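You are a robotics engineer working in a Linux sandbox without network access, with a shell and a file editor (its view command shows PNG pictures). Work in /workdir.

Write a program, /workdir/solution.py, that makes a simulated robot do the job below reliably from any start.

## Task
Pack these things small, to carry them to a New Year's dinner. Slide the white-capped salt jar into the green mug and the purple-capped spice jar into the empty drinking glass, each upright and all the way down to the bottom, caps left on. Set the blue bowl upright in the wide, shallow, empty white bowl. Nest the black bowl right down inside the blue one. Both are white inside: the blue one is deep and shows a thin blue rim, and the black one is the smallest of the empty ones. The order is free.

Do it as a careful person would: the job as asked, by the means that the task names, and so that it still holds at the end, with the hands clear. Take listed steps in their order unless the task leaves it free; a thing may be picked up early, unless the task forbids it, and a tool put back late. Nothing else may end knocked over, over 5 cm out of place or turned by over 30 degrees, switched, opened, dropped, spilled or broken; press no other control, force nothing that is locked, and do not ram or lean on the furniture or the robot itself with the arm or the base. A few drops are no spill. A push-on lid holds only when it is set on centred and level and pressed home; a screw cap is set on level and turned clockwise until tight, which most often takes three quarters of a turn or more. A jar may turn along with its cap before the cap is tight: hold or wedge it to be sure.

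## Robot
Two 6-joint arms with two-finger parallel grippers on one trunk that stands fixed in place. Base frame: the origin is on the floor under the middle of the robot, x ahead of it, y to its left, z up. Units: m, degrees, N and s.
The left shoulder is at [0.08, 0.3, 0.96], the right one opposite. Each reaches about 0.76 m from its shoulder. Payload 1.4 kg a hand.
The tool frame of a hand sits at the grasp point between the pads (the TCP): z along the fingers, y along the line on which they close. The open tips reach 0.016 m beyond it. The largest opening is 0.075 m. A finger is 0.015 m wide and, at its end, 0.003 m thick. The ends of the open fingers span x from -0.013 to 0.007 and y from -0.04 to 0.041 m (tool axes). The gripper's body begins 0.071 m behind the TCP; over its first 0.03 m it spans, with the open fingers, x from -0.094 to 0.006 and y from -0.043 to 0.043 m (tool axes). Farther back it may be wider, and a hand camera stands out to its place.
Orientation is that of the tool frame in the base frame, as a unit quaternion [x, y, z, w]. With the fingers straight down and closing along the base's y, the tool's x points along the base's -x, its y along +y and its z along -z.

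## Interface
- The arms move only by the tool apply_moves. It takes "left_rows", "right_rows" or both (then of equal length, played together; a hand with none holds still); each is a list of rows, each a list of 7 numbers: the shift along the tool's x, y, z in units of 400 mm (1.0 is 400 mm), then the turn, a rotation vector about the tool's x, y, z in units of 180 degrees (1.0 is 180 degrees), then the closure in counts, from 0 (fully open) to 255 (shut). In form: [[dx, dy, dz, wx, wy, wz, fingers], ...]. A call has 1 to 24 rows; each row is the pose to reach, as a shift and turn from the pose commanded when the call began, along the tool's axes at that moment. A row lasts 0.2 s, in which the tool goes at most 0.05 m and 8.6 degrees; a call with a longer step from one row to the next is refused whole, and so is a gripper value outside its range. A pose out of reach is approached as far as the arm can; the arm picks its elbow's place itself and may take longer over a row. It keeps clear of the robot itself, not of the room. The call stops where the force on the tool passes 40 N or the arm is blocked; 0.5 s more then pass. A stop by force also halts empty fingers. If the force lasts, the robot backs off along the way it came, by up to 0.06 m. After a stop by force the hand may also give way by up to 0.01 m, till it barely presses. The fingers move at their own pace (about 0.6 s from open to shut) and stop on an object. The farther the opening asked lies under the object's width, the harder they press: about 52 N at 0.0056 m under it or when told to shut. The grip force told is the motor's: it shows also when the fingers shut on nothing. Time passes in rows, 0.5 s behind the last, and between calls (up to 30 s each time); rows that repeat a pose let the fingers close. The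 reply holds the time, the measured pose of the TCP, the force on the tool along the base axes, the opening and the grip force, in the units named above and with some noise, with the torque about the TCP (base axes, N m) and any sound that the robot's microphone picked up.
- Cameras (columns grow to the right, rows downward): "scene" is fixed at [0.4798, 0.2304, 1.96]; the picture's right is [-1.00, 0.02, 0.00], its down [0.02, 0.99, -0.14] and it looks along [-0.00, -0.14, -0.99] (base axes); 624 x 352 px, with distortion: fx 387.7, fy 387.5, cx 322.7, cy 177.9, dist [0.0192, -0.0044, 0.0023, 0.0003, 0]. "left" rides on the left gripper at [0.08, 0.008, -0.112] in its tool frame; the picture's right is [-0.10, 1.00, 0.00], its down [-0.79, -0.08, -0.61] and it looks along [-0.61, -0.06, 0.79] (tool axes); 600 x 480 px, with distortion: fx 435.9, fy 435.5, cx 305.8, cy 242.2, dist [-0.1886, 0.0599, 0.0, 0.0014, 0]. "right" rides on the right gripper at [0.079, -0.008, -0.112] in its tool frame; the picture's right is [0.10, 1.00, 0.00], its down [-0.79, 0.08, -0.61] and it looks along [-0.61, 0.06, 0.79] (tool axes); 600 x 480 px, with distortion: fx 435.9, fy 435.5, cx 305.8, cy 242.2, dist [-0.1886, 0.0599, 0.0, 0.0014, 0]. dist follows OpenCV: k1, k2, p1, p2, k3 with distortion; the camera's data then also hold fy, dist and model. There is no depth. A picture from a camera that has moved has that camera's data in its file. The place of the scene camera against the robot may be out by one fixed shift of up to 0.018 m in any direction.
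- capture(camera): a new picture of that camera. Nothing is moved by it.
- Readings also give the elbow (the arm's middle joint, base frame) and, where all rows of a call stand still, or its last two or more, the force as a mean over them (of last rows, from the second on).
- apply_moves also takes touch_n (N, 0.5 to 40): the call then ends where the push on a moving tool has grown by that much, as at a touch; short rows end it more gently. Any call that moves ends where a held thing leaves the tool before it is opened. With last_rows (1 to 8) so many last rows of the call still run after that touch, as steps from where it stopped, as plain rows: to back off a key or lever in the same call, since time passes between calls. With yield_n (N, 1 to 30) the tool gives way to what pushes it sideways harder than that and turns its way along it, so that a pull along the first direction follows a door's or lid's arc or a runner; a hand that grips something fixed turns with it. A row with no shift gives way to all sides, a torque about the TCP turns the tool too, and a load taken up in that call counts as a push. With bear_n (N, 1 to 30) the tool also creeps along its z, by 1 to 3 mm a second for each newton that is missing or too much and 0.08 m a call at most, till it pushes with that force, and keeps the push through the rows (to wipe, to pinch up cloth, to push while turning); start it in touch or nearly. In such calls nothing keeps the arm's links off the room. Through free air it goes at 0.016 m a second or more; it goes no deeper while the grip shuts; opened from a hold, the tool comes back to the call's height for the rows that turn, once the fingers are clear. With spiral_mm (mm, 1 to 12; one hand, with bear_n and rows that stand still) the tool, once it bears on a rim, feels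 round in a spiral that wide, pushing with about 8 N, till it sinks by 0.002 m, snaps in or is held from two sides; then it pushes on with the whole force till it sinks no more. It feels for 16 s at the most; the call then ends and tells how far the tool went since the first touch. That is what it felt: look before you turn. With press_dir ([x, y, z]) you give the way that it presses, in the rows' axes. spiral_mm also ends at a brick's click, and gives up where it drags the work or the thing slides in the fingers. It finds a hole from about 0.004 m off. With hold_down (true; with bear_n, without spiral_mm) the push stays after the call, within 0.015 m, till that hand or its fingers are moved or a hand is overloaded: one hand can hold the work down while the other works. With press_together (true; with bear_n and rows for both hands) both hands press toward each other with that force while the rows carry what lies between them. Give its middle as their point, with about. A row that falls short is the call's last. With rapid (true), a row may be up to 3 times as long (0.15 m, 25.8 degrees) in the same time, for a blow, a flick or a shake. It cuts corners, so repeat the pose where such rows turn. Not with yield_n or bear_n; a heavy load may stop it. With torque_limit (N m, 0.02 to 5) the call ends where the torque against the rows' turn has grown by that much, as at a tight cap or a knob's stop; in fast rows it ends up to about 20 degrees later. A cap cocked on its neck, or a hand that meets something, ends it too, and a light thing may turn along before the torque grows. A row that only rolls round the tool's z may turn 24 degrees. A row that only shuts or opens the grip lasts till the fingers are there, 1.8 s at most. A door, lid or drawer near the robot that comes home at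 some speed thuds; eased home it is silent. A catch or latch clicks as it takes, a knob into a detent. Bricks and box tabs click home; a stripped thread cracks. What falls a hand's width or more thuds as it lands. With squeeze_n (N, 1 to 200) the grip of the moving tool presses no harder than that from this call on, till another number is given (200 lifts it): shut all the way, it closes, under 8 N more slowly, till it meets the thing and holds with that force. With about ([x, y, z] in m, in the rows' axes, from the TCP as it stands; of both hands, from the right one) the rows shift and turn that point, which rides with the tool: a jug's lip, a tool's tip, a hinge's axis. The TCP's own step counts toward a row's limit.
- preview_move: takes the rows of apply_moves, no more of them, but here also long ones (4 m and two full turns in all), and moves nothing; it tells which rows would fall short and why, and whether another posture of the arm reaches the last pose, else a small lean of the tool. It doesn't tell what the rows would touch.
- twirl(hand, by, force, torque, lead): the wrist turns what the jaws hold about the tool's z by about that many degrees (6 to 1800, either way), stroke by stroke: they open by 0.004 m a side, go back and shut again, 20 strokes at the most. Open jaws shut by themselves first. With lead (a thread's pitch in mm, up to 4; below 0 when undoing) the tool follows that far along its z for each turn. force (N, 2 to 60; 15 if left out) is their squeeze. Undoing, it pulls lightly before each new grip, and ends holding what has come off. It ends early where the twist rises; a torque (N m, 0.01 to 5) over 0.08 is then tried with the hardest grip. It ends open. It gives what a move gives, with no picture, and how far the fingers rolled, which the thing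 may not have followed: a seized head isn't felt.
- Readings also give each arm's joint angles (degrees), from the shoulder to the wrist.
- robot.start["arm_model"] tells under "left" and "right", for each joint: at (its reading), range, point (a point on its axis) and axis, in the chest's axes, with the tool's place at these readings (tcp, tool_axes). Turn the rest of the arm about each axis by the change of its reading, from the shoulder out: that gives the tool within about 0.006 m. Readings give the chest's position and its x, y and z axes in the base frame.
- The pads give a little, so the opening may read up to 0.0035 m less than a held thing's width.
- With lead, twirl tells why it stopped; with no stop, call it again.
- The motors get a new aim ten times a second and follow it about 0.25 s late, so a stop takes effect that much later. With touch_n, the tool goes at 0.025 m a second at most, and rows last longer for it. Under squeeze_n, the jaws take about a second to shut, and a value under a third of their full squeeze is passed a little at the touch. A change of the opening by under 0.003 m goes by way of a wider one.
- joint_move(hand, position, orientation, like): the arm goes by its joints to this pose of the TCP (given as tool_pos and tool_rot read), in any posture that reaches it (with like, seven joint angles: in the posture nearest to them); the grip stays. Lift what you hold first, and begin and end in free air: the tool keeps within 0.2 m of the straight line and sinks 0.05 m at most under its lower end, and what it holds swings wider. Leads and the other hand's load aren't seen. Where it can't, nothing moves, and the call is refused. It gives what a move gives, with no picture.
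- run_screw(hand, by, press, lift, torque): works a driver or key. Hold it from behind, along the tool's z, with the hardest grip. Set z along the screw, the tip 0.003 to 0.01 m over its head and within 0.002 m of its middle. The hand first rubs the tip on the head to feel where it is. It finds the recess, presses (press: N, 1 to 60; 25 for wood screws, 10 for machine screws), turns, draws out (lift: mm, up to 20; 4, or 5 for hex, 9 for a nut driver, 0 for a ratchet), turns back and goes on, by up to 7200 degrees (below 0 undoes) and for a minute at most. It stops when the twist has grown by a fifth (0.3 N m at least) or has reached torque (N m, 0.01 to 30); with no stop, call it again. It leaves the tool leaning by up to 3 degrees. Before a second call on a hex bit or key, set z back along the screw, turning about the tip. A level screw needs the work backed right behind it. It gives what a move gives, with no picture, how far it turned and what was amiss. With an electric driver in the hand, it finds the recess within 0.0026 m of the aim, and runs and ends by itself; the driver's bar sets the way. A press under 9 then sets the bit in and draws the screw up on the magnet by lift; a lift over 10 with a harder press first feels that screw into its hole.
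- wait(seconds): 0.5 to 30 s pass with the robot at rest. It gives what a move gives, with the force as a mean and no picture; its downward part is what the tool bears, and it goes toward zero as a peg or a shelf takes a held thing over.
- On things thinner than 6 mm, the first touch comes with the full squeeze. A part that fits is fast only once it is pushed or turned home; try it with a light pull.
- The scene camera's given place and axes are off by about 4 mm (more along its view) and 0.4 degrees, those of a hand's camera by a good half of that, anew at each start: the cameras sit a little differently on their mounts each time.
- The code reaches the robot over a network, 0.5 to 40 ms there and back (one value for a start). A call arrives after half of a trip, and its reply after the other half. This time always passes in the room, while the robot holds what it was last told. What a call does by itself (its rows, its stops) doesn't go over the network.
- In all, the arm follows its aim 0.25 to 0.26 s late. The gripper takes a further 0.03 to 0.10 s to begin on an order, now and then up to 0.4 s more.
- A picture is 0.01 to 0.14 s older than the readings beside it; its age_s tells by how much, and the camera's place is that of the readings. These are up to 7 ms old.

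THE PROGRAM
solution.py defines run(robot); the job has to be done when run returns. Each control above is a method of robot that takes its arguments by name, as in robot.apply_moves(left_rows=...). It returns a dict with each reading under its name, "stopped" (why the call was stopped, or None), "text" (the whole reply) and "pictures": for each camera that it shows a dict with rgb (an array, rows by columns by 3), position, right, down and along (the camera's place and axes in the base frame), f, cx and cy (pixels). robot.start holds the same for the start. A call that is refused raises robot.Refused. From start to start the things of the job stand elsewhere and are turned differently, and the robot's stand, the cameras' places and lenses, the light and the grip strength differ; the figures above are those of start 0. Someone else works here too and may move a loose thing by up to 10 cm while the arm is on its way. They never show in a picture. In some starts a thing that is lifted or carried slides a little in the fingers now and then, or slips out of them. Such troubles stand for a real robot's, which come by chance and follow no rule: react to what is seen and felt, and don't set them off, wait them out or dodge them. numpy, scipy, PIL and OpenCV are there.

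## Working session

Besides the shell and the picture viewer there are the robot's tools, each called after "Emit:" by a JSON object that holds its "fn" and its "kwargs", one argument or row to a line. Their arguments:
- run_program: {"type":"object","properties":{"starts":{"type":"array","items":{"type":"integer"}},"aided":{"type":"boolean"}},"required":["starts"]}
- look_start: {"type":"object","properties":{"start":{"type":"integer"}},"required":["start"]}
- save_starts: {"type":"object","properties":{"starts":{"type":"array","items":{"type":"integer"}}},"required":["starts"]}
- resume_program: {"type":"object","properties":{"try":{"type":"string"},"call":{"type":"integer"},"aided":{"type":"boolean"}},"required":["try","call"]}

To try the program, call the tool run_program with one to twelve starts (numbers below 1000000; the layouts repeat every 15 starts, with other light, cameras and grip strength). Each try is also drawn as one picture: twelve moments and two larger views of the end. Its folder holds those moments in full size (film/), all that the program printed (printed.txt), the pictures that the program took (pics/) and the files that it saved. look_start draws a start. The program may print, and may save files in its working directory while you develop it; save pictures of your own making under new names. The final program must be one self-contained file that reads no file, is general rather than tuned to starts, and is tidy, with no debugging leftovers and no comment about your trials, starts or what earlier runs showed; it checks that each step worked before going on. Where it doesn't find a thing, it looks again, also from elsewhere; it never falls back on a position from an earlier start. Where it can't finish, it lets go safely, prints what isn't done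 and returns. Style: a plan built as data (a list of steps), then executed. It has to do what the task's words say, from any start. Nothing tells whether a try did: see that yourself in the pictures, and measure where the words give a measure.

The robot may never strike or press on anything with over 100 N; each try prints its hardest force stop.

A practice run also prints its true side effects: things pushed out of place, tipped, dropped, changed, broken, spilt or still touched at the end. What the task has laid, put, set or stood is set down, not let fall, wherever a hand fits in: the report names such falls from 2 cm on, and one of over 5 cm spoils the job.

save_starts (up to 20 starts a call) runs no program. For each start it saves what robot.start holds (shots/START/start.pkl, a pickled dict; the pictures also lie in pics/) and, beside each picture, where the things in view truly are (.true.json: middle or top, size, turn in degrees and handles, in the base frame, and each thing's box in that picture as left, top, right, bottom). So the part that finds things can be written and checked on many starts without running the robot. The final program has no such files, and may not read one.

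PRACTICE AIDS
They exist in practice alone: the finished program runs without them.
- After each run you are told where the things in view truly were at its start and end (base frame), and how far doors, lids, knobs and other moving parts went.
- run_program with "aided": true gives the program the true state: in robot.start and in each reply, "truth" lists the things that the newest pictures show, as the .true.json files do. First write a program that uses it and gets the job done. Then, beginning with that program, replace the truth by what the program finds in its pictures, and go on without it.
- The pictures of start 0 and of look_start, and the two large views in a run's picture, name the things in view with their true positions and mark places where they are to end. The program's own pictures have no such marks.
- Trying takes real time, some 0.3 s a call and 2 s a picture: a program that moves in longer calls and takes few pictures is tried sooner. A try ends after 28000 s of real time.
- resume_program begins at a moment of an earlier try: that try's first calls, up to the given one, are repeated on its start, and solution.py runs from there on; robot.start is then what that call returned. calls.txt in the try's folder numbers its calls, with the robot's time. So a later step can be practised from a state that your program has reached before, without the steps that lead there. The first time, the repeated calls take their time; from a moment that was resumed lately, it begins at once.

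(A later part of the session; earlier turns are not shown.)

```bash
cd /workdir && cat dev/build.py && cat dev/ed.py && cat dev/s.sh && cat dev/common.py
```

```text
import glob,sys
s=''.join(open(f).read() for f in sorted(glob.glob('/workdir/src/p*.py')))
for a in sys.argv[1:]:
    if a.endswith('.py'): s+='\n'+open('/workdir/dev/'+a).read()
if 'final' not in sys.argv: s+=open('/workdir/dev/harness.py').read().replace("exec(open('/workdir/dev/hooks.py').read())",open('/workdir/dev/hooks.py').read())
open('/workdir/solution.py','w').write(s); print(len(s.splitlines()),'lines')
def sub(f,a,b,n=1):
    f='/workdir/src/'+f if '/' not in f else f
    s=open(f).read(); assert s.count(a)>=1,(f,a); open(f,'w').write(s.replace(a,b) if n==0 else s.replace(a,b,n))
def between(f,a,b,new):
    f='/workdir/src/'+f if '/' not in f else f
    s=open(f).read(); i=s.index(a); j=s.index(b,i) if b else len(s); open(f,'w').write(s[:i]+new+s[j:])
P1,P2,P3,P4,P5,P6='p1_base.py','p2_vision.py','p3_hand.py','p4_room.py','p5_plan.py','p6_job.py'
#!/bin/bash
# short view of a try's debug log: s.sh RUN [from-pattern] [lines]
awk -v p="${2:-MOVE}" '$0~p{f=1} f' /workdir/runs/$1/debug.txt | grep -E "MOVE|==|SET DOWN|EXAMINED|^   foot|stopped|squeeze|grip|UNSEEN|LOOK \{|Trace|Error|cpu" | cut -c1-${4:-190} | head -${3:-70}
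import sys,pickle,json,time,glob
sys.path.insert(0,'/workdir/dev')
from vis0 import truth_rims,dots,grid
exec(''.join(open(f).read() for f in sorted(glob.glob('/workdir/src/p*.py'))))
np.set_printoptions(linewidth=220,suppress=True,precision=2)
class Stub:
    def __init__(s,start): s.start=start
def shot(s):
    S=pickle.load(open(f'/workdir/shots/{s}/start.pkl','rb')); S['truth']=json.load(open(f'/workdir/shots/{s}/pics/000_scene.true.json'))['things']; return S
def draw(view,things,sc=1):
    im=view.rgb.copy(); im[view.free==0]=im[view.free==0]*0.6+[60,0,0]; im=cv2.resize(im.clip(0,255).astype(np.uint8),None,fx=sc,fy=sc,interpolation=cv2.INTER_CUBIC)
    for t in things:
        for e in t.samples(view):
            px,n=view.edge_pixels(e); o,f=view.edge_offsets(e.cue,px,n,3); f&=np.abs(o)<1.3; sh=view.shows(px)
            [cv2.circle(im,tuple(((p+.5)*sc-.5).round().astype(int).tolist()),2 if sc==1 else 1,(0,255,0) if ok else (255,0,0),-1) for p,ok in zip(px[sh],f[sh])]
    return im[...,::-1]
import replay
class Cam:
    def __init__(s,D): s.D=D; s.start=D['start']; s.call=0
    def capture(s,camera):
        for c in (s.call,s.call-1):
            if camera in s.D['log'][c-1][2].get('pictures',{}): return {'pictures':{camera:replay.pic(s.D,c)[1]}}
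def cases(run):
    """Yields (case, room, hand) with the room as it was after each look."""
    D=replay.load(run); cam=Cam(D); room=Room(cam)
    for c in pickle.load(open(f'/workdir/runs/{run}/cases.pkl','rb')):
        cam.call=c['call']; room.scene_pose=Pose(*c['scene']); room.edge=c['edge']; room.things={k:Thing(k,Pose(*p)) for k,p in c['things'].items()}
        for h in room.hands:
            s=c['hands'][h.side]; h.errors=s['errors'].copy(); h.mount=Pose(*s['mount']); h.reading=Pose(*s['reading']); h.opening=s['opening']; h.held=None
        yield c,room,next((h for h in room.hands if h.side==c['side']),None)
MID=dict(blue=.0425,white=.0225,black=.034,glass=.046,salt=.04,spice=.043,mug=.0475)
def miss(t,c): return (t.foot+MID[t.name]*t.axis-c['truth'][t.name][0])*1e3
```

```bash
cd /workdir && cat src/p4_room.py
```

```text
# ---------------------------------------------------------------- the room

JOB_THINGS = ("white", "blue", "black", "salt", "spice", "mug", "glass")
# Of things that look alike, the one beside this neighbour is meant.
NEIGHBOURS = {"glass": "spice", "pepper": "salt"}

# How uncertain the scene camera and a hand's errors are at first, and from one pose to the next.
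SCENE_SPREAD = spread(.011, .011, .011, .008, .008, .008)
FIRST_ERRORS = spread(*[.035] * 6, *[.008] * 3, *[.002] * 3, *[.004] * 3)
LATER_ERRORS = spread(*[.003] * 6, *[.001] * 3, *[.0003] * 3, *[.001] * 3)
SINGLE_VIEW = spread(.0012, .0012, .0012, .003, .003, .003)
MOUNT_SPREAD = spread(.002, .002, .002, .003, .003, .003)

# How far a thing may be from where it was thought to be.
SETTLED = spread(.0015, .0015, .0005, .002, .002, .001)
IN_CONTAINER = spread(.002, .002, .0002, .004, .004, .0002)
ON_ITS_SIDE = spread(.01, .01, .0005, .002, .002, .2)
FALLEN = spread(.003, .003, .002, .02, .02, .02)
# How far a held thing may have slid and turned; y is the closing direction and z its own axis.
JAR_SLACK = np.array([.0012, .001, .003, .015, .02, .08])
BOWL_SLACK = np.array([.003, .003, .003, .08, .08, .08])
# How far a bowl swings down once the fingers have only the edge of its rim.
DANGLE = np.radians(52)

# A view with the hand that took it (None for the scene camera) and that hand's reading.
Shot = namedtuple("Shot", "view hand reading")


def floor_of(container):
    return container.foot + container.shape.floor * UP


class Room:
    """The hands, the things on the counter, and the cameras that tell where they are."""

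    def __init__(self, robot):
        self.robot = robot
        self.hands = [Hand(robot, side) for side in ("left", "right")]
        self.scene_pose = View(robot.start["pictures"]["scene"]).pose
        self.things = {}
        self.handle = None
        self.edge = None
        self.first_places = []
        # How much farther the white bowl may be pulled out of the way.
        self.leeway = 0.038
        # The views of the latest look, and the names of the things whose place isn't sure.
        self.views = []
        self.unseen = set()

    def shoot(self, hand=None):
        """A new picture from a hand's camera or the scene camera."""
        camera = hand.side if hand else "scene"
        view = View(self.robot.capture(camera=camera)["pictures"][camera])
        view.pose = view.guess = hand.pose.times(hand.mount) if hand else self.scene_pose
        for other in self.hands:
            other.cover(view, own=other is hand)
        view.solids = [thing for name, thing in self.things.items() if name not in {"glass", *self.unseen}]
        return Shot(view, hand, hand and hand.reading)

    def adjust(self, shots, scene_spread, error_spread, things, thing_spreads, reaches):
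        """Fits the things, the scene camera's pose and the hands' errors to the shots."""
        prior = block_diag(scene_spread, error_spread, error_spread)
        slopes = np.zeros((len(shots), 6, len(prior)))
        for slope, (view, hand, reading) in zip(slopes, shots):
            if hand:
                first = 6 + len(hand.errors) * self.hands.index(hand)
                slope[:, first:first + len(hand.errors)] = hand.error_slopes(reading)
                view.guess = hand.real(reading).times(hand.mount)
            else:
                slope[:, :6] = np.eye(6)
                view.guess = self.scene_pose
        slopes = np.vstack(slopes)
        views = [shot.view for shot in shots]
        own = block_diag(*[SINGLE_VIEW if shot.hand else STILL for shot in shots])
        view_spread = slopes @ prior @ slopes.T + own
        fit(views, view_spread, things, thing_spreads, reaches)
        twists = np.concatenate([view.guess.twist_to(view.pose) for view in views])
        change = prior @ slopes.T @ np.linalg.solve(view_spread, twists)
        self.scene_pose = self.scene_pose.twisted(change[:6])
        for hand, part in zip(self.hands, np.split(change[6:], 2)):
            hand.errors += part

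    def find_things(self):
        """Finds the things in a scene picture."""
        self.things = {}
        view = self.shoot().view
        for name in JOB_THINGS + ("pepper",):
            neighbour = self.things.get(NEIGHBOURS.get(name))
            for thing in sightings(view, name, self.things.values(), neighbour and neighbour.foot)[:1]:
                self.things[name] = thing
        self.unseen = set(JOB_THINGS) - set(self.things)
        self.find_handle(view)
        if self.things:
            self.edge = counter_edge(view, list(self.things.values()))

    def find_handle(self, view):
        if "mug" in self.things:
            self.handle = handle_of(view, self.things["mug"])

    def fit_mount(self, hand, views):
        """Finds how the hand's camera sits from the outline of its open fingers."""
        bare = [copy(view) for view in views]
        for view in bare:
            view.free, view.solids = np.ones_like(view.free), []
            view.pose = view.guess = hand.mount
        shared = np.kron(np.ones((len(bare),) * 2), MOUNT_SPREAD) + np.kron(np.eye(len(bare)), STILL)
        fit(bare, shared, [Fingers()], [STILL], (14, 8, 4, 3))
        hand.mount = bare[0].pose

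    def calibrate(self, shots):
        """Finds the errors of arms and scene camera from shots of the things as they stand."""
        scene = self.shoot()
        moved = self.track(scene.view)
        things = [thing for name, thing in self.things.items() if name in JOB_THINGS and name not in moved]
        shots = [scene] + shots
        for hand in self.hands:
            self.fit_mount(hand, [shot.view for shot in shots if shot.hand is hand])
        for view, hand, reading in shots:
            if hand:
                view.guess = hand.real(reading).times(hand.mount)
                aim_roughly(view, things)
                fit([view], spread(.015, .015, .015, .06, .06, .06), things, [STILL] * len(things), (12, 8, 6, 4))
        for reaches in ((6, 4, 3), (3, 2, 2)):
            self.adjust(shots, SCENE_SPREAD, FIRST_ERRORS, things, [ON_COUNTER] * len(things), reaches)
        rest = [thing for thing in self.things.values() if thing not in things]
        scene.view.guess = scene.view.pose
        fit([scene.view], STILL, rest, [ON_COUNTER] * len(rest), (8, 5, 3, 2))
        self.find_handle(scene.view)
        self.edge = counter_edge(scene.view, list(self.things.values()))
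        self.first_places = [copy(thing) for thing in things]
        self.unseen |= {thing.name for thing in things
                        if not any(shot.view.support(thing).confirms for shot in shots[1:])}

    def loose_things(self):
        held = [hand.held for hand in self.hands]
        return [thing for thing in self.things.values() if thing not in held]

    def seen_things(self):
        return [thing for thing in self.loose_things() if thing.name not in self.unseen]

    def container_of(self, thing):
        """The innermost other thing whose hollow holds this one."""
        return min((other for other in self.seen_things() if other.holds(thing)),
                   key=lambda other: other.radius, default=None)

    def contents(self, container):
        return [thing for thing in self.seen_things() if self.container_of(thing) is container]

    def upright_guesses(self, views, name, near):
        """Where a thing may stand, on the counter or in another one."""
        last = self.things.get(name)
        others = [other for other in self.seen_things() if other is not last and not (last and last.holds(other))]
        return ([thing for view in views for thing in sightings(view, name, others, near)]
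                + [Thing.standing(name, floor_of(other)) for other in others if other.has_room_for(name)])

    def follow_thing(self, view, thing):
        """Puts a thing, with what is in it, at a nearby place on the counter that the view shows clearly better."""
        support = view.support(thing)
        load = [other for other in self.seen_things() if thing.holds(other)]
        for guess in [Thing.standing(thing.name, thing.foot)] + self.upright_guesses([view], thing.name, thing.foot):
            if not self.container_of(guess) and np.linalg.norm(guess.foot - thing.foot) < 0.15:
                fit([view], STILL, [guess], [ON_COUNTER], (5, 3, 2))
                if view.support(guess).beats(support):
                    for other in load:
                        other.pose = other.pose.shifted(guess.foot - thing.foot)
                    thing.pose = guess.pose
                    return

    def track(self, view):
        """Follows the things that stand on the counter in a scene view; returns the names of those that have moved."""
        moved = set()
        for thing in self.seen_things():
            if not (thing.has_fallen or self.container_of(thing) or view.support(thing).confirms):
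                before = thing.foot
                self.follow_thing(view, thing)
                if np.linalg.norm(thing.foot - before) > 0.01:
                    moved.add(thing.name)
        if "mug" in moved:
            self.find_handle(view)
        return moved

    def resting_poses(self, views, guess):
        """The ways, as things with a weight, in which a thing that was fitted freely may really rest."""
        container = self.container_of(guess)
        base = floor_of(container)[2] if container else COUNTER
        off_base = abs(guess.foot[2] - base)
        if guess.tilt < np.radians(12) and off_base < 0.012:
            upright = Thing.standing(guess.name, flat(guess.top) + base * UP)
            fit(views, block_diag(STILL, STILL), [upright], [ON_COUNTER], (6, 4, 3))
            yield 1.3, upright
        if guess.lies:
            lying = Thing.lying(guess.name, flat(guess.middle) + COUNTER * UP, heading_of(guess.axis))
            fit(views, block_diag(STILL, STILL), [lying], [ON_ITS_SIDE], (8, 6, 4, 3))
            yield 1.3, lying
        sunk = guess.pose.to_base(guess.skin())[:, 2].min() < COUNTER - 0.007
        if (guess.has_fallen or off_base > 0.007) and not sunk:
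            yield 1.0, guess

    def find_again(self, name, views, near):
        """Searches a scene view and a hand's view for a thing in any pose; it stays unseen unless both show it."""
        guesses = self.upright_guesses(views, name, near) + (fallen_things(views[0], name, near) * (name in GRASPS))
        guesses += [copy(self.things[name])] if name in self.things else []
        for guess in guesses:
            refine(views, guess)
        options = [(weight * evidence(views, thing), thing)
                   for guess in guesses for weight, thing in self.resting_poses(views, guess)
                   if not any(other.is_pierced_by(thing) for other in self.seen_things())]
        merit, best = max(options, key=itemgetter(0), default=(0, None))
        if merit > 0:
            self.things.setdefault(name, best).pose = best.pose
        if merit > 20 and views[1].support(best).found >= 12:
            self.unseen.discard(name)
            if name == "mug":
                self.find_handle(views[0])

    def find_grip(self, hand):
        """Finds from the latest views how the held thing lies in the hand; a bowl may have swung down by its rim."""
        thing, tool = hand.held, hand.pose
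        tries = [(thing.pose, 1), (thing.pose, 3)]
        if not thing.is_jar:
            hinge = unit(np.cross(tool.p - thing.top, thing.axis))
            tries.append((thing.pose.turned_about(tool.p, turn(DANGLE * hinge)), 3))
        for pose, widen in tries:
            guess = Thing(thing.name, pose)
            if thing.is_jar:
                score, slack, enough = partial(hand.imprint.likeness, self.views[-1]), JAR_SLACK, 0.7
            else:
                score, slack, enough = edge_score(self.views, guess), BOWL_SLACK, 0.4
            anchor = Pose(tool.p, axes_of(np.cross(tool.R[:, 1], guess.axis), tool.R[:, 1], guess.axis))
            found, merit = search(score, anchor, pose, widen * slack, 0.03 * widen)
            if merit > enough or widen == 1:
                axes = found.R if thing.is_jar else turn_onto(guess.axis, found.R[:, 2]) @ pose.R
                thing.pose = Pose(found.p, axes)
            if merit > enough:
                break
        hand.grip = tool.inverse().times(thing.pose)

    def look(self, hand=None, watched=None):
        """Brings the things up to date from the scene camera, and with a hand's camera that hand too.

        A hand's view may put only the watched thing in doubt. Returns the names of those that have moved.
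        """
        shots = [self.shoot()] + ([self.shoot(hand)] if hand else [])
        self.views = [shot.view for shot in shots]
        if hand and hand.held:
            self.find_grip(hand)
        moved = self.track(self.views[0])
        things = self.seen_things()
        packed = STILL if hand and hand.held else IN_CONTAINER
        spreads = [FALLEN if thing.has_fallen else packed if self.container_of(thing) else SETTLED for thing in things]
        self.adjust(shots, STILL, LATER_ERRORS, things, spreads, (10, 6, 4, 3) if hand else (3, 2))
        if hand and hand.held:
            hand.held.pose = hand.pose.times(hand.grip)
        for thing in things:
            supports = [view.support(thing) for view in self.views]
            if (thing is watched or not hand) and supports[-1].denies and not supports[0].confirms:
                self.unseen.add(thing.name)
        return moved

    def obstacles(self):
        return list(self.things.values()) + ([self.handle] if self.handle else [])

    def clearance(self, points, radii, leave_out):
        """The least gap, over the last axis but one, between balls and the counter or a thing."""
        above, before = points[..., 2] - COUNTER, self.edge - points[..., 0]
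        gaps = np.where((above > 0) & (before > 0), np.hypot(above, before), np.maximum(above, before)) - radii
        for thing in self.obstacles():
            if thing.name not in leave_out:
                reach = np.hypot(thing.radius, thing.height / 2) + radii + 0.05
                near = np.linalg.norm(points - thing.middle, axis=-1) < reach
                gaps[near] = np.minimum(gaps[near], thing.distance(points[near]) - (radii + 0 * gaps)[near])
        return np.minimum(gaps.min(-1), 0.05)

    def hand_clearance(self, hand, poses, opening, absent=(), touched=()):
        """The hand's least gap at each pose; its fingers may come near what is touched."""
        return np.minimum(self.clearance(*hand.balls(poses), absent),
                          self.clearance(poses.to_base(both_fingers(opening, 0.025)), 0.0, (*absent, *touched)))

    def is_free(self, thing, gap=0.02, touched=()):
        """Whether a thing would keep this gap to the others, but for those that it may touch."""
        skin = thing.pose.to_base(thing.skin())
        return all(min(other.distance(skin).min(), other.distance(thing.middle)) > gap
                   for other in self.obstacles() if other.name not in (thing.name, *touched))

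    def free_spots(self, thing):
        """Places on the counter where a thing once stood, and where there is room for this one."""
        spots = []
        for place in self.first_places:
            spots += [place.foot] * (place.name == thing.name)
            for ahead in np.arange(self.edge + thing.shape.outline[0][0] + 0.025, place.foot[0] + 0.06, 0.045):
                row = np.array([[ahead, place.foot[1] + aside, COUNTER] for aside in (-0.045, 0.0, 0.045)])
                spots += list(row[np.linalg.norm(row - place.foot, axis=1) < place.radius + 0.01])
        return [spot for spot in spots if self.is_free(Thing.standing(thing.name, spot))]

    @contextmanager
    def supposing(self, things):
        """Has the room hold these things for a while in place of the real ones."""
        real = self.things
        self.things = {**real, **{thing.name: thing for thing in things}}
        try:
            yield
        finally:
            self.things = real
```

```bash
cd /workdir && cat src/p6_job.py
```

```text
# ------------------------------------------------------------------ skills

CARRYING_SPEED = 0.12
FREE_SPEED = 0.2
# How far a lifted thing may turn in the fingers and still be safe to carry.
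MOST_DROOP = np.radians(12)


def rise(hand):
    """Brings a hand up from in front of the counter, keeping back from its edge."""
    back = hand.pose.shifted([-0.03, 0, 0.02])
    hand.through(back, back.shifted(0.115 * UP), speed=FREE_SPEED)
    place = np.array([0.33, hand.pose.p[1], 1.16])
    hand.follow(hand.path_by_joints(Pose(place, tool_axes(hand.bearing(place), np.radians(32)))), FREE_SPEED)


def parking(hand):
    """A pose beside the counter's working area, out of the scene camera's way."""
    return Pose(np.array([0.22, 0.46 * hand.outward, 1.16]), tool_axes(hand.outward * np.pi / 4, np.pi / 4))


def travel(room, hand, goal, gap=0.035):
    hand.follow(route(room, hand, goal, gap), CARRYING_SPEED if hand.held else FREE_SPEED)


def park(room, hand):
    if not hand.pose.near(parking(hand), 0.04):
        travel(room, hand, parking(hand))


def step_back(room, hand):
    """Brings a hand out of a narrow place after a trouble; parks it if it is empty, or else looks at its load."""
    for _ in range(4):
        try:
            if not hand.held:
                hand.set_opening(min(hand.opening + 0.015, FULL_OPENING))
            hand.back_out()
            if hand.held:
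                room.look(hand)
            else:
                park(room, hand)
                hand.set_opening(FULL_OPENING)
            return
        except SETBACKS:
            hand.way_out = [hand.drawn_back()]
    raise Trouble(f"the {hand.side} arm doesn't get free")


@contextmanager
def guarded(room, hand):
    """Ends what the hand does at a setback, and has it step back."""
    try:
        yield
    except SETBACKS as setback:
        print(setback)
        step_back(room, hand)


def go_to_view(room, hand, point, pitch, roll=0, swerve=0):
    """Brings a hand to where its camera sees the point, with angles in degrees; tells whether it could."""
    pose = viewpoint(room, hand, point, *np.radians([pitch, hand.outward * roll, hand.outward * swerve]))
    if pose:
        with guarded(room, hand):
            travel(room, hand, pose)
            hand.play(np.zeros((2, 6)))
            return True
    return False


# What each hand looks at to find its errors: the nearest of some things, with pitch, roll and swerve.
SURVEY = [(("blue", "black"), 25, 0, 0), (("white",), 30, 80, 0), (("salt", "spice"), 50, 0, 20),
          (("mug",), 55, 0, -20), (("white",), 30, -80, 0), (("white",), 40, 0, 0)]


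def survey(room):
    """Takes pictures of the things with both hands."""
    shots = []
    for hand in room.hands:
        for names, *angles in SURVEY:
            things = [room.things[name] for name in names if name in room.things] or room.things.values()
            thing = min(things, key=lambda thing: np.linalg.norm(thing.foot - hand.chain.base))
            if go_to_view(room, hand, thing.middle, *angles):
                shots.append(room.shoot(hand))
        step_back(room, hand)
    return shots


def get_ready(room):
    """Finds the things, and the errors of arms and cameras."""
    for hand in room.hands:
        rise(hand)
        hand.follow(hand.path_by_joints(parking(hand)), FREE_SPEED)
    for _ in range(3):
        room.find_things()
        if not room.unseen:
            break
    if len(room.things) < 3:
        raise Trouble("too few of the things are in view")
    room.calibrate(survey(room))


def lookouts(room, name):
    """Points to look at, with pitch, roll and swerve: a thing's likeliest place, and then the whole counter."""
    for angles in [(40 if SHAPES[name].floor else 48, 0, 0), (30, 0, 30), (30, 0, -30)] * (name in room.things):
        yield room.things[name].middle, *angles
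    for aside in (0.0, 0.3, -0.3):
        yield np.array([0.6, aside, COUNTER + 0.04]), 35, 0, 0


def seek(room, name):
    """Looks for a thing from above and through the hands' cameras till its pose is sure."""
    above = room.shoot().view
    for point, *angles in lookouts(room, name):
        for hand in sorted(room.hands, key=lambda hand: np.linalg.norm(point - hand.chain.base)):
            if name in room.unseen and go_to_view(room, hand, point, *angles):
                room.look(hand)
                room.find_again(name, [above, room.views[1]], point)
                step_back(room, hand)


def watch(room, hand, thing):
    """Looks, and gives up the plan if anything has moved or slid, or the watched thing isn't at its place."""
    moved = room.look(hand, thing)
    if hand.dangles:
        raise Trouble(f"the {hand.held.shape.label} has swung down in the fingers")
    for name in moved:
        raise Trouble(f"the {SHAPES[name].label} has moved")
    if thing and thing.name in room.unseen:
        room.find_again(thing.name, room.views, thing.foot)
        raise Trouble(f"the {thing.shape.label} isn't at its place")


def line_up(room, hand, watched, plan):
    """Brings the hand to the top of a way down that is planned anew after each look; returns the way."""
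    path = route(room, hand, plan().poses.at(0), 0.02)
    far = np.flatnonzero(np.linalg.norm(path.p - path.p[-1], axis=1) > 0.1)
    if len(far) > 5:
        hand.follow(path.at(slice(far[-1] + 1)), CARRYING_SPEED if hand.held else FREE_SPEED)
        watch(room, hand, watched)
    for looks in range(4):
        way = plan(staying=looks > 0)
        if way.merit < TIGHT / 3:
            raise Trouble(f"the {hand.side} hand has no room")
        if looks and hand.pose.near(way.poses.at(0), 0.005):
            break
        if not hand.pose.near(way.poses.at(0), 0.02):
            travel(room, hand, way.poses.at(0), 0.02)
        hand.settle(way.poses.at(0), 0.004)
        watch(room, hand, watched)
    return way.poses


def descend(hand, poses):
    """Goes down through poses in short steps, and gives up where the hand is held back."""
    steps = straight([hand.pose, *poses], 0.022, np.radians(8))
    for index in range(1, len(steps.p)):
        hand.way_out.insert(0, steps.at(index - 1))
        for _ in range(2):
            hand.through(steps.at(index), speed=0.04)
            if hand.pose.p[2] < steps.p[index, 2] + 0.011:
                break
        else:
            raise Trouble(f"the {hand.side} hand is held back on its way down")


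def pick(room, hand, thing, hold):
    """Takes hold of a thing and lifts it a little; puts it back if it has slid in the fingers."""
    container = room.container_of(thing)
    way = line_up(room, hand, thing, partial(way_down, room, hand, hold, thing, container, True))
    relative = thing.pose.inverse().times(way.at(3))
    hand.set_opening(picking_opening(thing, container))
    descend(hand, [way.at(2)])
    watch(room, hand, thing)
    grasp = thing.pose.times(relative).shifted(thing.grip_rise * thing.axis)
    descend(hand, [grasp])
    hand.settle(grasp, 0.003)
    watch(room, hand, thing)
    grip = room.views[-1].pose.times(hand.mount.inverse()).inverse().times(thing.pose)
    if thing.is_jar:
        hand.imprint = Imprint(room.views[-1], thing)
        grip = between_pads(grip)
    hand.empty_sag = hand.sag
    hand.set_opening(0.0, squeeze_n=50)
    low, high = GRASPS[thing.name].widths
    if not low < hand.opening < high:
        thing.grip_rise = min(thing.grip_rise + 0.002, 0.004) if hand.opening >= high else 0.0
        raise Trouble(f"the fingers haven't taken the {thing.shape.label} well")
    hand.held, hand.grip, before = thing, grip, copy(thing)
    hand.way_out = [way.at(2), way.at(1)] + [way.at(0)] * bool(container)
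    hand.back_out()
    room.look(hand)
    if np.linalg.norm(turn_between(grip.R, hand.grip.R)) > MOST_DROOP and not before.has_fallen:
        print(f"the {thing.shape.label} has slid in the fingers")
        place(room, hand, before, container)


def between_pads(grip):
    """A jar's pose in tool axes once the closing fingers have centred it."""
    axis = grip.R[:, 2]
    gripped = grip.p - axis * dot(axis, grip.p)
    return grip.turned_about(gripped, turn_onto(axis, unit(axis * [1, 0, 1]))).shifted(gripped * [0, -1, 0])


def let_go(hand):
    """Opens the fingers just enough, and draws them off the thing."""
    thing, dangled, hand.held = hand.held, hand.dangles, None
    hand.set_opening(GRASPS[thing.name].release)
    if dangled:
        hand.way_out = [backed_off(hand.pose)]
    elif not thing.is_jar:
        outward, slope = unit(flat(hand.pose.p - thing.foot)), wall_slope(thing)
        along_the_wall = np.cos(slope) * UP + np.sin(slope) * outward
        hand.way_out = [hand.pose.shifted((GRASPS[thing.name].depth + 0.025) * along_the_wall - 0.002 * outward)]
    hand.back_out()
    hand.set_opening(FULL_OPENING)


def roll_down(room, hand):
    """Stands a bowl that dangles from the fingers on a good spot of the counter nearby."""
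    way, spot = best_roll(room, hand)
    travel(room, hand, way.at(0), 0.015)
    hand.settle(way.at(0), 0.004)
    hand.through(*map(way.at, range(1, len(way.p) - 1)), speed=0.04, unloading=True)
    hand.through(hand.pose, speed=0.025, unloading=True)
    hand.held.pose = Pose(spot, np.eye(3))
    let_go(hand)


def place(room, hand, rest, container):
    """Sets the held thing down in a container, or else on the counter in the pose of rest."""
    thing = hand.held

    def plan(staying=False):
        if container:
            rest.pose = Pose(floor_of(container), np.eye(3))
        elif not room.is_free(rest):
            raise Trouble(f"the place for the {thing.shape.label} is taken")
        return way_down(room, hand, hand.grip.inverse(), rest, container, staying=staying)

    if gaps_at(room, hand, hand.pose) < 0:
        hand.through(hand.drawn_back())
    if hand.dangles:
        return roll_down(room, hand)
    way = line_up(room, hand, container and (room.container_of(container) or container), plan)
    descend(hand, [way.at(1), way.at(2), way.at(3).shifted(0.012 * UP)])
    hand.set_down(way.at(3))
    thing.pose = Pose(flat(thing.foot) + rest.foot[2] * UP, rest.pose.R)
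    let_go(hand)


def put_aside(room, hand):
    """Sets the held thing down on the free spot that the hand reaches best."""
    rests = [Thing.standing(hand.held.name, spot) for spot in room.free_spots(hand.held)]
    if rests:
        place(room, hand, max(rests, key=lambda rest: way_down(room, hand, hand.grip.inverse(), rest).merit), None)


def give_up(room, hand):
    """Lowers the held thing onto whatever is under it, and lets it go."""
    thing, start = hand.held, hand.pose
    height = thing.pose.to_base(thing.skin())[:, 2].min() - COUNTER
    with suppress(Trouble):
        hand.play(np.linspace(0, 1, 9)[1:, None] * np.r_[-height * start.R[2], 0, 0, 0], touch_n=8)
    hand.way_out = [start]
    if hand.held:
        let_go(hand)


def transfer(room, thing, move):
    """Makes a move, and ends with the hand empty and parked whatever comes of it."""
    hand = move.hand
    with guarded(room, hand):
        pick(room, hand, thing, move.hold)
    to_goal = partial(place, rest=move.rest, container=move.container)
    for action in [to_goal] * 3 + [put_aside] * 2 + [give_up]:
        if hand.held:
            with guarded(room, hand):
                action(room, hand)
    room.unseen.add(thing.name)
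    step_back(room, hand)


def tip_back(room, bowl, hand, axes):
    """Tips a bowl that lies on its side back onto its foot, with these tool axes."""
    with guarded(room, hand):
        way = line_up(room, hand, bowl, lambda staying=False: tipping_way(room, hand, bowl, axes))
        hand.set_opening(0.004)
        descend(hand, [way.at(1)])
        hand.settle(way.at(1))
        hand.way_out = [way.at(3)]
        hand.through(way.at(2), speed=0.03)
        bowl.pose = righted(bowl).pose
    room.unseen.add(bowl.name)
    step_back(room, hand)


def draw_by_brim(hand, way):
    """Comes down a pulling way, pinches the white bowl's brim, draws it along and lets it go."""
    hand.set_opening(BRIM_OPENING)
    descend(hand, [way.at(1)])
    hand.settle(way.at(1))
    hand.way_out = [way.at(4), way.at(5)]
    hand.settle(way.at(2))
    hand.empty_sag = hand.sag
    hand.set_opening(0.0, squeeze_n=30)
    hand.through(way.at(3), speed=0.025)
    hand.settle(way.at(3), 0.004)
    hand.through(hand.pose, speed=0.025, unloading=True)
    hand.set_opening(BRIM_OPENING)


def pull(room, hand, axes):
    """Pulls the white bowl a little along the counter, with these tool axes, and sees how far it has come."""
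    bowl = room.things["white"]
    with guarded(room, hand):
        way = line_up(room, hand, bowl, lambda staying=False: pulling_way(room, hand, bowl, axes))
        before = bowl.foot
        with guarded(room, hand):
            draw_by_brim(hand, way)
            bowl.pose = bowl.pose.shifted(way.p[3] - way.p[2])
        room.unseen.add(bowl.name)
        step_back(room, hand)
        seek(room, bowl.name)
        room.leeway -= np.linalg.norm(bowl.foot - before)


# ----------------------------------------------------------------- the job

# A step puts a thing into a container; it may have to wait for another step.
Step = namedtuple("Step", "thing container after")
BLUE_IN_WHITE = Step("blue", "white", None)
PLAN = [
    Step("spice", "glass", None),
    BLUE_IN_WHITE,
    Step("black", "blue", BLUE_IN_WHITE),
    Step("salt", "mug", None),
]
PASSES = 3
ATTEMPTS = 5


def things_of(room, step):
    """The step's thing and container, which are sought if need be; None for one that isn't found."""
    for name in (step.container, step.thing):
        if name in room.unseen:
            seek(room, name)
    return [None if name in room.unseen else room.things[name] for name in (step.thing, step.container)]


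def is_done(room, step):
    thing, container = things_of(room, step)
    return bool(thing and container and room.container_of(thing) is container
                and thing.tilt < np.radians(8) and thing.foot[2] < floor_of(container)[2] + 0.008)


def carry_out(room, step):
    """Works at a step till it is done, or no way is left."""
    for _ in range(ATTEMPTS):
        if is_done(room, step) or {step.thing, step.container} & room.unseen:
            return
        thing, container = things_of(room, step)
        if set(room.contents(container)) - {thing}:
            return
        move = next_move(room, thing, container)
        if move.merit >= TIGHT:
            transfer(room, thing, move)
            room.look()
        elif grip := helpful_tip(room, thing):
            tip_back(room, thing, *grip)
        elif grip := helpful_pull(room, thing, container):
            pull(room, *grip)
        elif thing.is_jar and not container.is_too_far:
            container.is_too_far = True
        else:
            return


def withdraw(room):
    """Lets go of whatever is still held, and takes that hand out of the way."""
    for hand in room.hands:
        if hand.held:
            with suppress(*SETBACKS):
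                give_up(room, hand)
                step_back(room, hand)


def run(robot):
    room = Room(robot)
    open_steps = PLAN
    try:
        get_ready(room)
        for step in PLAN * PASSES:
            if not step.after or is_done(room, step.after):
                carry_out(room, step)
        open_steps = [step for step in PLAN if not is_done(room, step)]
    except SETBACKS as setback:
        print(f"Giving up: {setback}")
        withdraw(room)
    for step in open_steps:
        print(f"Not done: the {SHAPES[step.thing].label} isn't seen in the {SHAPES[step.container].label}.")
```

```bash
cd /workdir && cat src/p5_plan.py
```

```text
# ---------------------------------------------------------------- planning

def levelled(hand, path):
    """The path turned so that the held thing is upright, except near its ends."""
    axes = path.R @ hand.grip.R[:, 2]
    shares = np.linspace(0, 1, len(axes))[:, None]
    wanted = UP + (axes[0] - UP) * np.maximum(1 - 3 * shares, 0) + (axes[-1] - UP) * np.maximum(2 * shares - 1, 0)
    return Pose(path.p, turn_onto(axes, unit(wanted)) @ path.R)


def gaps_at(room, hand, poses):
    """The clearance of the hand, with what it holds, at each pose."""
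    if not hand.held:
        return room.hand_clearance(hand, poses, hand.opening)
    absent = [hand.held.name]
    return np.minimum(room.hand_clearance(hand, poses, hand.opening, absent),
                      room.clearance(poses.times(hand.grip).to_base(hand.held.skin()), 0.0, absent))


def gaps_wanted(room, hand, path, gap):
    """The gap to keep at each pose of a path, which is less near ends that are in a narrow place."""
    first, last = gaps_at(room, hand, path.at([0, -1]))
    from_start, to_end = (np.linalg.norm(path.p - path.p[index], axis=1) for index in (0, -1))
    return np.minimum(gap, np.minimum(first + 0.2 * from_start, last + 0.2 * to_end) - 0.002)


def arched(room, hand, path, gap):
    """The path raised as far as the gap demands, and drawn in where the arm wouldn't reach.

    A held thing is also brought down that far, so that it doesn't fall deep if it slips.
    """
    ends = hand.angles(path.at([0, -1]))
    bend = min(ends[:, 2].min() + hand.errors[2], np.radians(35))
    least = np.minimum(hand.chain.limits[:, 0] + 0.04, ends.min(0))
    most = np.maximum(hand.chain.limits[:, 1] - 0.04, ends.max(0))

    def at_heights(heights):
        poses = Pose(flat(path.p) + heights[..., None] * UP, path.R + 0 * heights[..., None, None])
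        return hand.pose_at(np.clip(hand.angles(poses, bend), least, most))

    step, own = 0.008, path.p[:, 2]
    heights = (own[[0, -1]].min() + 0 * own if hand.held else own) + np.arange(0, 0.2, step)[:, None]
    tight = gaps_at(room, hand, at_heights(heights)) < gaps_wanted(room, hand, path, gap + 0.002)
    needed = np.where(tight, heights + step, heights[0]).max(0)
    needed[[0, -1]] = own[[0, -1]]
    apart = np.linalg.norm(flat(path.p[:, None] - path.p), axis=-1)
    poses = at_heights((needed - 1.5 * apart).max(1))
    return straight([path.at(0), *(poses.at(index) for index in range(len(own))), path.at(-1)])


def route(room, hand, goal, gap):
    """A path to the goal within the arm's reach that keeps the gap, or nearly."""
    plain = hand.path_by_joints(goal)
    for base in [levelled(hand, plain), plain] if hand.held and not hand.dangles else [plain]:
        path = arched(room, hand, base, gap)
        lack = np.max(gaps_wanted(room, hand, path, gap) - gaps_at(room, hand, path))
        if hand.reaches(path) and lack < gap / 2:
            return path
    raise Trouble(f"the {hand.side} arm finds no clear way")


def viewpoint(room, hand, point, pitch, roll, swerve):
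    """A pose from which the hand's camera sees the point past its fingers, or None."""
    sight = unit(np.array([-0.32, 0.0, 1.0]))
    for extra in np.radians([0, 5, 10, 15]):
        for distance in (0.33, 0.38, 0.29):
            R = tool_axes(hand.bearing(point) + swerve, pitch + extra, roll)
            pose = Pose(point - R @ (distance * sight + hand.mount.p), R)
            if hand.spare(pose) > 0.012 and room.hand_clearance(hand, pose, FULL_OPENING) > 0.04:
                return pose
    return None


# Leans lengthen the reach. They are given in degrees at the top and at the bottom of a way down,
# and with the distance by which the container is drawn along.
JAR_LEANS = [(0, 0, 0), (4, 0, 0), (8, 0, 0), (12, 0, 0), (12, 2, 0), (14, 4, 0)]
DRAWING_LEAN = (32, 4, .036)
BOWL_LEANS = [(0, 0, 0), (10, 0, 0), (20, 0, 0), (30, 0, 0)]
# The merit of a way is the least of its spare reach and its clearance.
TIGHT = 0.003
ENOUGH = 0.008
PLENTY = 0.025
# A strain beyond this lessens the merit, since the arm may stall under it.
EASY_STRAIN = 0.06
# The pitch and the opening with which the fingers come to the white bowl's brim.
BRIM_PITCH = np.radians(78)
BRIM_OPENING = 0.03

# A way is a row of tool poses from above down to where a thing rests.
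Way = namedtuple("Way", "merit poses")
# A move takes a thing by a hold, which is the tool's pose in the thing's axes, to a pose of rest.
Move = namedtuple("Move", "merit hand hold rest container")
NO_MOVE = Move(0.0, None, None, None, None)
merit_of = attrgetter("merit")


def wall_slope(bowl):
    """The angle from upright of the part of a bowl's wall that is gripped."""
    radii, heights = np.array(bowl.shape.outline).T
    depth = GRASPS[bowl.name].depth
    return np.arctan2(bowl.radius - np.interp(bowl.height - depth, heights, radii), depth)


def holds(thing):
    """All holds on a thing: a jar by its cap, or lying also by its body, at any pitch; a bowl by its rim."""
    depth = GRASPS[thing.name].depth
    if thing.lies:
        R = tool_axes(0.0, np.radians(np.r_[-140:-39:10, 40:141:10]))
        return row_of([Pose(height * UP - R @ [0.001, 0, 0.009], R)
                       for height in (thing.height - 0.028, thing.height - 0.009, 0.012)])
    if thing.is_jar:
        R = tool_axes(0.0, np.radians(np.arange(36, 92, 3)))
        return Pose((thing.height - depth) * UP - R @ [0.007, 0, 0.008], R)
    slope = wall_slope(thing)
    slants = np.radians([0, 22, 45] * 2)
    R = tool_axes(0.0, slope, np.radians([90] * 3 + [-90] * 3)) @ turn(-slants[:, None] * [0, 1, 0])
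    half_depths = (depth - 0.006 * np.sin(slants))[:, None] / 2
    mid_finger = np.radians(22.5)
    pads = [0.001, 0, 0.016] - half_depths / np.cos(slants - mid_finger)[:, None] * [
        np.sin(mid_finger), 0, np.cos(mid_finger)]
    on_wall = [0.002 - thing.radius, 0, thing.height] + half_depths * tool_axes(0.0, slope)[:, 2]
    return Pose(on_wall - (R @ pads[..., None])[..., 0], R)


def hang(thing, hold, container):
    """How far above a container's floor a jar still is when the fingers meet the rim."""
    if not (container and thing.is_jar):
        return 0.0
    points = hold.to_base(finger_points(2 * thing.radius, 1, 0.002))
    over_rim = np.hypot(points[..., 0], points[..., 1]) > container.radius - 0.006
    below = container.height - container.shape.floor - points[..., 2]
    return np.max(below * over_rim)


def picking_opening(thing, container):
    return GRASPS[thing.name].narrow if container or thing.lies else FULL_OPENING


def room_for_hand(room, hand, poses, thing, container, picking):
    """The hand's clearance at each of some poses on its way down to a thing at rest."""
    if not picking:
        touched = [container.name, "handle", "white"] if container else []
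        return room.hand_clearance(hand, poses, GRASPS[thing.name].release, [thing.name], touched)
    opening = picking_opening(thing, container)
    gaps = room.hand_clearance(hand, poses, opening, touched=[thing.name, container and container.name])
    if container:
        fingers = np.vstack([both_fingers(share * opening, 0.01) for share in (0.5, 1)])
        gaps = np.minimum(gaps, container.distance(poses.to_base(fingers), hollow=True).min(-1))
    return gaps


def way_down(room, hand, hold, thing, container=None, picking=False, staying=False):
    """The best way for a hand to come down, with this hold, to a thing at rest.

    When staying, it is the way that turns the hand least.
    """
    depth = container.height - container.shape.floor if container else 0.0
    low = 0.0 if picking else hang(thing, hold, container)
    rises = np.linspace(max(depth + 0.025, 0.05 if thing.is_jar else 0.065), low, 4)
    drawing = bool(container and container.is_too_far and not picking)
    leans = np.array(JAR_LEANS + [DRAWING_LEAN] * drawing if thing.is_jar else BOWL_LEANS) * [DEGREE, DEGREE, 1]
    lean = np.linspace(leans[:, 0], leans[:, 1], len(rises), axis=-1)
    bearing = hand.bearing(thing.foot)
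    tipping = turn(-lean.reshape(-1, 1) * level(bearing + np.pi / 2)).reshape(*lean.shape, 3, 3)
    pivots = np.maximum(depth - rises, 0)[:, None] / 2 * UP
    outward = UP if thing.lies else thing.axis
    feet = thing.foot + rises[:, None] * outward + pivots - (tipping @ pivots[..., None])[..., 0]
    feet -= np.outer(leans[:, 2], [0, 0, 0.5, 1])[..., None] * level(bearing)
    swerves = np.radians(np.arange(-180, 180, 7.5))
    if staying:
        present = hand.pose.R @ hold.R.T
        ahead = turn_onto(present[:, 2], thing.axis) @ present
    elif thing.lies:
        ahead = tool_axes(heading_of(thing.axis), np.pi / 2, np.pi * (hold.R[0, 2] < 0))
    else:
        ahead = turn_onto(UP, thing.axis) @ turn((bearing - heading_of(hold.R[:, 2])) * UP)
    poses = Pose(feet, tipping @ (turn(swerves[:, None] * thing.axis) @ ahead)[:, None, None]).times(hold)
    poses = Pose(poses.p.reshape(-1, len(rises), 3), poses.R.reshape(-1, len(rises), 3, 3))
    cost = ((0.04 if staying else 0.001) * np.abs(swerves)[:, None] + leans @ [0.012, 0.04, 0]).ravel() + 0.03 * low
    merit = np.minimum(hand.spare(poses).min(1), PLENTY)
    usable = merit > 0
    if usable.any():
        gaps = room_for_hand(room, hand, poses.at(usable), thing, container, picking)
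        merit[usable] = np.minimum(merit[usable], gaps.min(1))
    best = np.argmax(np.where(merit < ENOUGH, 4 * merit - 0.03, merit) - cost)
    overstrain = max(hand.strain(poses.at(best), thing, hold) - EASY_STRAIN, 0)
    return Way(min(merit[best], max(merit[best] - cost[best] - overstrain, ENOUGH)), poses.at(best))


def moves(room, thing, rests, container=None):
    """For each of some poses of rest, given as things, the best move that brings the thing there."""
    every = holds(thing)
    grips = [(hand, every.at(index)) for hand in room.hands for index in range(len(every.p))]
    picks = [way_down(room, *grip, thing, room.container_of(thing), picking=True).merit for grip in grips]
    for rest in rests:
        options = [(0.0, NO_MOVE)]
        for grip, pick_merit in zip(grips, picks):
            if pick_merit > 0:
                merits = pick_merit, way_down(room, *grip, rest, container).merit
                options.append((min(merits) + 0.05 * sum(merits), Move(min(merits), *grip, rest, container)))
        yield max(options, key=itemgetter(0))[1]


def packing_move(room, thing, container):
    """The best move that brings a thing straight into its container."""
    with room.supposing([thing]):
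        return next(moves(room, thing, [Thing.standing(thing.name, floor_of(container))], container))


def righting_move(room, jar):
    """The move that stands a lying jar up, or else lays it where that is easier."""
    spots = room.free_spots(jar)
    upright = [Thing.standing(jar.name, spot) for spot in spots]
    move = max(moves(room, jar, upright), key=merit_of, default=NO_MOVE)
    if move.merit < ENOUGH:
        lying = [Thing.lying(jar.name, spot, heading) for spot in spots for heading in np.radians([110, 180, 250])]
        move = max([move, *moves(room, jar, filter(room.is_free, lying))], key=merit_of)
    return move


def next_move(room, thing, container):
    """The move that brings a thing into its container, or else to a spot from which one does."""
    if thing.lies:
        return righting_move(room, thing)
    move = packing_move(room, thing, container)
    if move.merit < ENOUGH + 0.002:
        for first in moves(room, thing, [Thing.standing(thing.name, spot) for spot in room.free_spots(thing)]):
            if first.merit > move.merit:
                relay = first._replace(merit=min(first.merit, packing_move(room, first.rest, container).merit))
                move = max(move, relay, key=lambda option: option.merit + 0.003 * bool(option.container))
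    return move


def backed_off(tool):
    return tool.shifted(-0.025 * tool.R[:, 2])


def foot_edge(bowl):
    """The lowest point of a tilted bowl's foot."""
    return bowl.foot + bowl.shape.outline[0][0] * turn_onto(UP, bowl.axis) @ unit(flat(bowl.axis))


def righted(bowl):
    """A tilted bowl as it would stand on the counter after rolling back over its foot's edge."""
    foot = foot_edge(bowl) - bowl.shape.outline[0][0] * unit(flat(bowl.axis))
    return Thing.standing(bowl.name, flat(foot) + COUNTER * UP)


def rolling_way(room, hand, spot, swerve, shares):
    """The way by which a dangling bowl comes down on its foot's edge and rolls upright on a spot.

    It rolls from one share of its tilt to another. The last pose has the fingers drawn off it.
    """
    bowl = hand.held
    edge, foot = foot_edge(bowl), righted(bowl).foot
    rolls = turn(np.linspace(*shares, 6)[:, None] * bowl.tilt * unit(np.cross(bowl.axis, UP)))
    arc = hand.pose.turned_about(edge, rolls).shifted((COUNTER - edge[2]) * UP - foot)
    heading = turn((hand.bearing(spot) + swerve - heading_of(hand.pose.R[:, 2])) * UP)
    poses = Pose(spot, heading).times(row_of([arc.at(0).shifted(0.02 * UP), arc, backed_off(arc.at(-1))]))
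    gap = min(gaps_at(room, hand, poses.at(0)), room.hand_clearance(hand, poses, hand.opening, [bowl.name]).min())
    return Way(min(hand.spare(poses).min(), gap), poses)


def best_roll(room, hand):
    """The poses of a rolling way that the hand can get to, and its spot."""
    bowl, options = hand.held, []
    for spot, swerve, *shares in product(room.free_spots(bowl), np.radians([0, 25, -25]), (0, 0.3), (1, 0.8, 0.6)):
        way = rolling_way(room, hand, spot, swerve, shares)
        cost = np.linalg.norm(spot - bowl.foot) + 0.1 * abs(swerve) + shares[0] - shares[1]
        options += [(min(way.merit, ENOUGH) - 0.01 * cost, way.poses, spot)] * bool(way.merit > TIGHT)
    for _, poses, spot in sorted(options, key=itemgetter(0), reverse=True)[:8]:
        with suppress(Trouble):
            route(room, hand, poses.at(0), 0.015)
            return poses, spot
    raise Trouble(f"there is no place for the {bowl.shape.label}")


def tipping_way(room, hand, bowl, axes):
    """The way by which shut fingers with these axes hook a bowl on its side by the rim's top and draw it back."""
    ahead, above = unit(flat(bowl.axis)), 0.04 * UP
    hook = bowl.top - bowl.radius * turn_onto(UP, bowl.axis) @ ahead - 0.017 * UP - 0.016 * axes[:, 2]
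    before, behind = hook + 0.04 * ahead, hook - 0.045 * ahead
    poses = Pose(np.array([before + above, before, behind, behind + above]), np.array([axes] * 4))
    gaps = np.r_[room.hand_clearance(hand, poses.at(slice(2)), 0.0),
                 room.hand_clearance(hand, poses, 0.0, touched=[bowl.name])]
    return Way(min(hand.spare(poses).min(), gaps.min()), poses)


def helpful_tip(room, bowl):
    """The hand and the tool axes that tip a bowl on its side back onto its foot, or None."""
    if bowl.is_jar or not np.radians(35) < bowl.tilt < np.radians(70):
        return None
    upright = righted(bowl)
    if upright.foot[0] < room.edge + 0.04 or not room.is_free(upright, 0.0, ["white"]):
        return None
    options = []
    for hand, pitch in product(room.hands, np.radians(np.arange(10, 61, 10))):
        axes = tool_axes(hand.bearing(bowl.top), pitch)
        options.append((min(tipping_way(room, hand, bowl, axes).merit, 0.015) - 0.002 * pitch, (hand, axes)))
    merit, grip = max(options, key=itemgetter(0))
    return grip if merit > TIGHT else None


def pulling_way(room, hand, bowl, axes):
    """The way by which fingers with these axes come to the white bowl's brim, draw it back and leave it."""
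    inward, before, above = unit(flat(axes[:, 2])), -0.045 * axes[:, 2], 0.07 * UP
    brim = bowl.top - (bowl.radius - 0.008) * inward - 0.002 * UP
    drawn = brim - room.leeway * inward
    places = [brim + before + above, brim + before, brim, drawn, drawn + before, drawn + before + above]
    poses = Pose(np.array(places), np.array([axes] * len(places)))
    gaps = room.hand_clearance(hand, poses, BRIM_OPENING, touched=[bowl.name])
    return Way(min(hand.spare(poses).min(), gaps.min()), poses)


def helpful_pull(room, thing, container):
    """The hand and the tool axes that give a thing a way by pulling the empty white bowl aside, or None."""
    bowl = room.things.get("white")
    if room.leeway < ENOUGH or bowl not in room.seen_things() or room.contents(bowl):
        return None
    options = []
    for hand, share in product(room.hands, (1.0, 0.5)):
        heading = share * hand.bearing(bowl.foot)
        axes = tool_axes(heading, BRIM_PITCH, hand.outward * np.pi / 2)
        ease = pulling_way(room, hand, bowl, axes).merit
        moved = Thing.standing(bowl.name, bowl.foot - room.leeway * level(heading))
        if ease > ENOUGH and room.is_free(moved) and moved.foot[0] > room.edge + 0.075:
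            with room.supposing([moved]):
                options.append((next_move(room, thing, container).merit + 0.03 * ease, (hand, axes)))
    merit, grip = max(options, key=itemgetter(0), default=(0, None))
    return grip if merit > TIGHT + 0.001 else None
```

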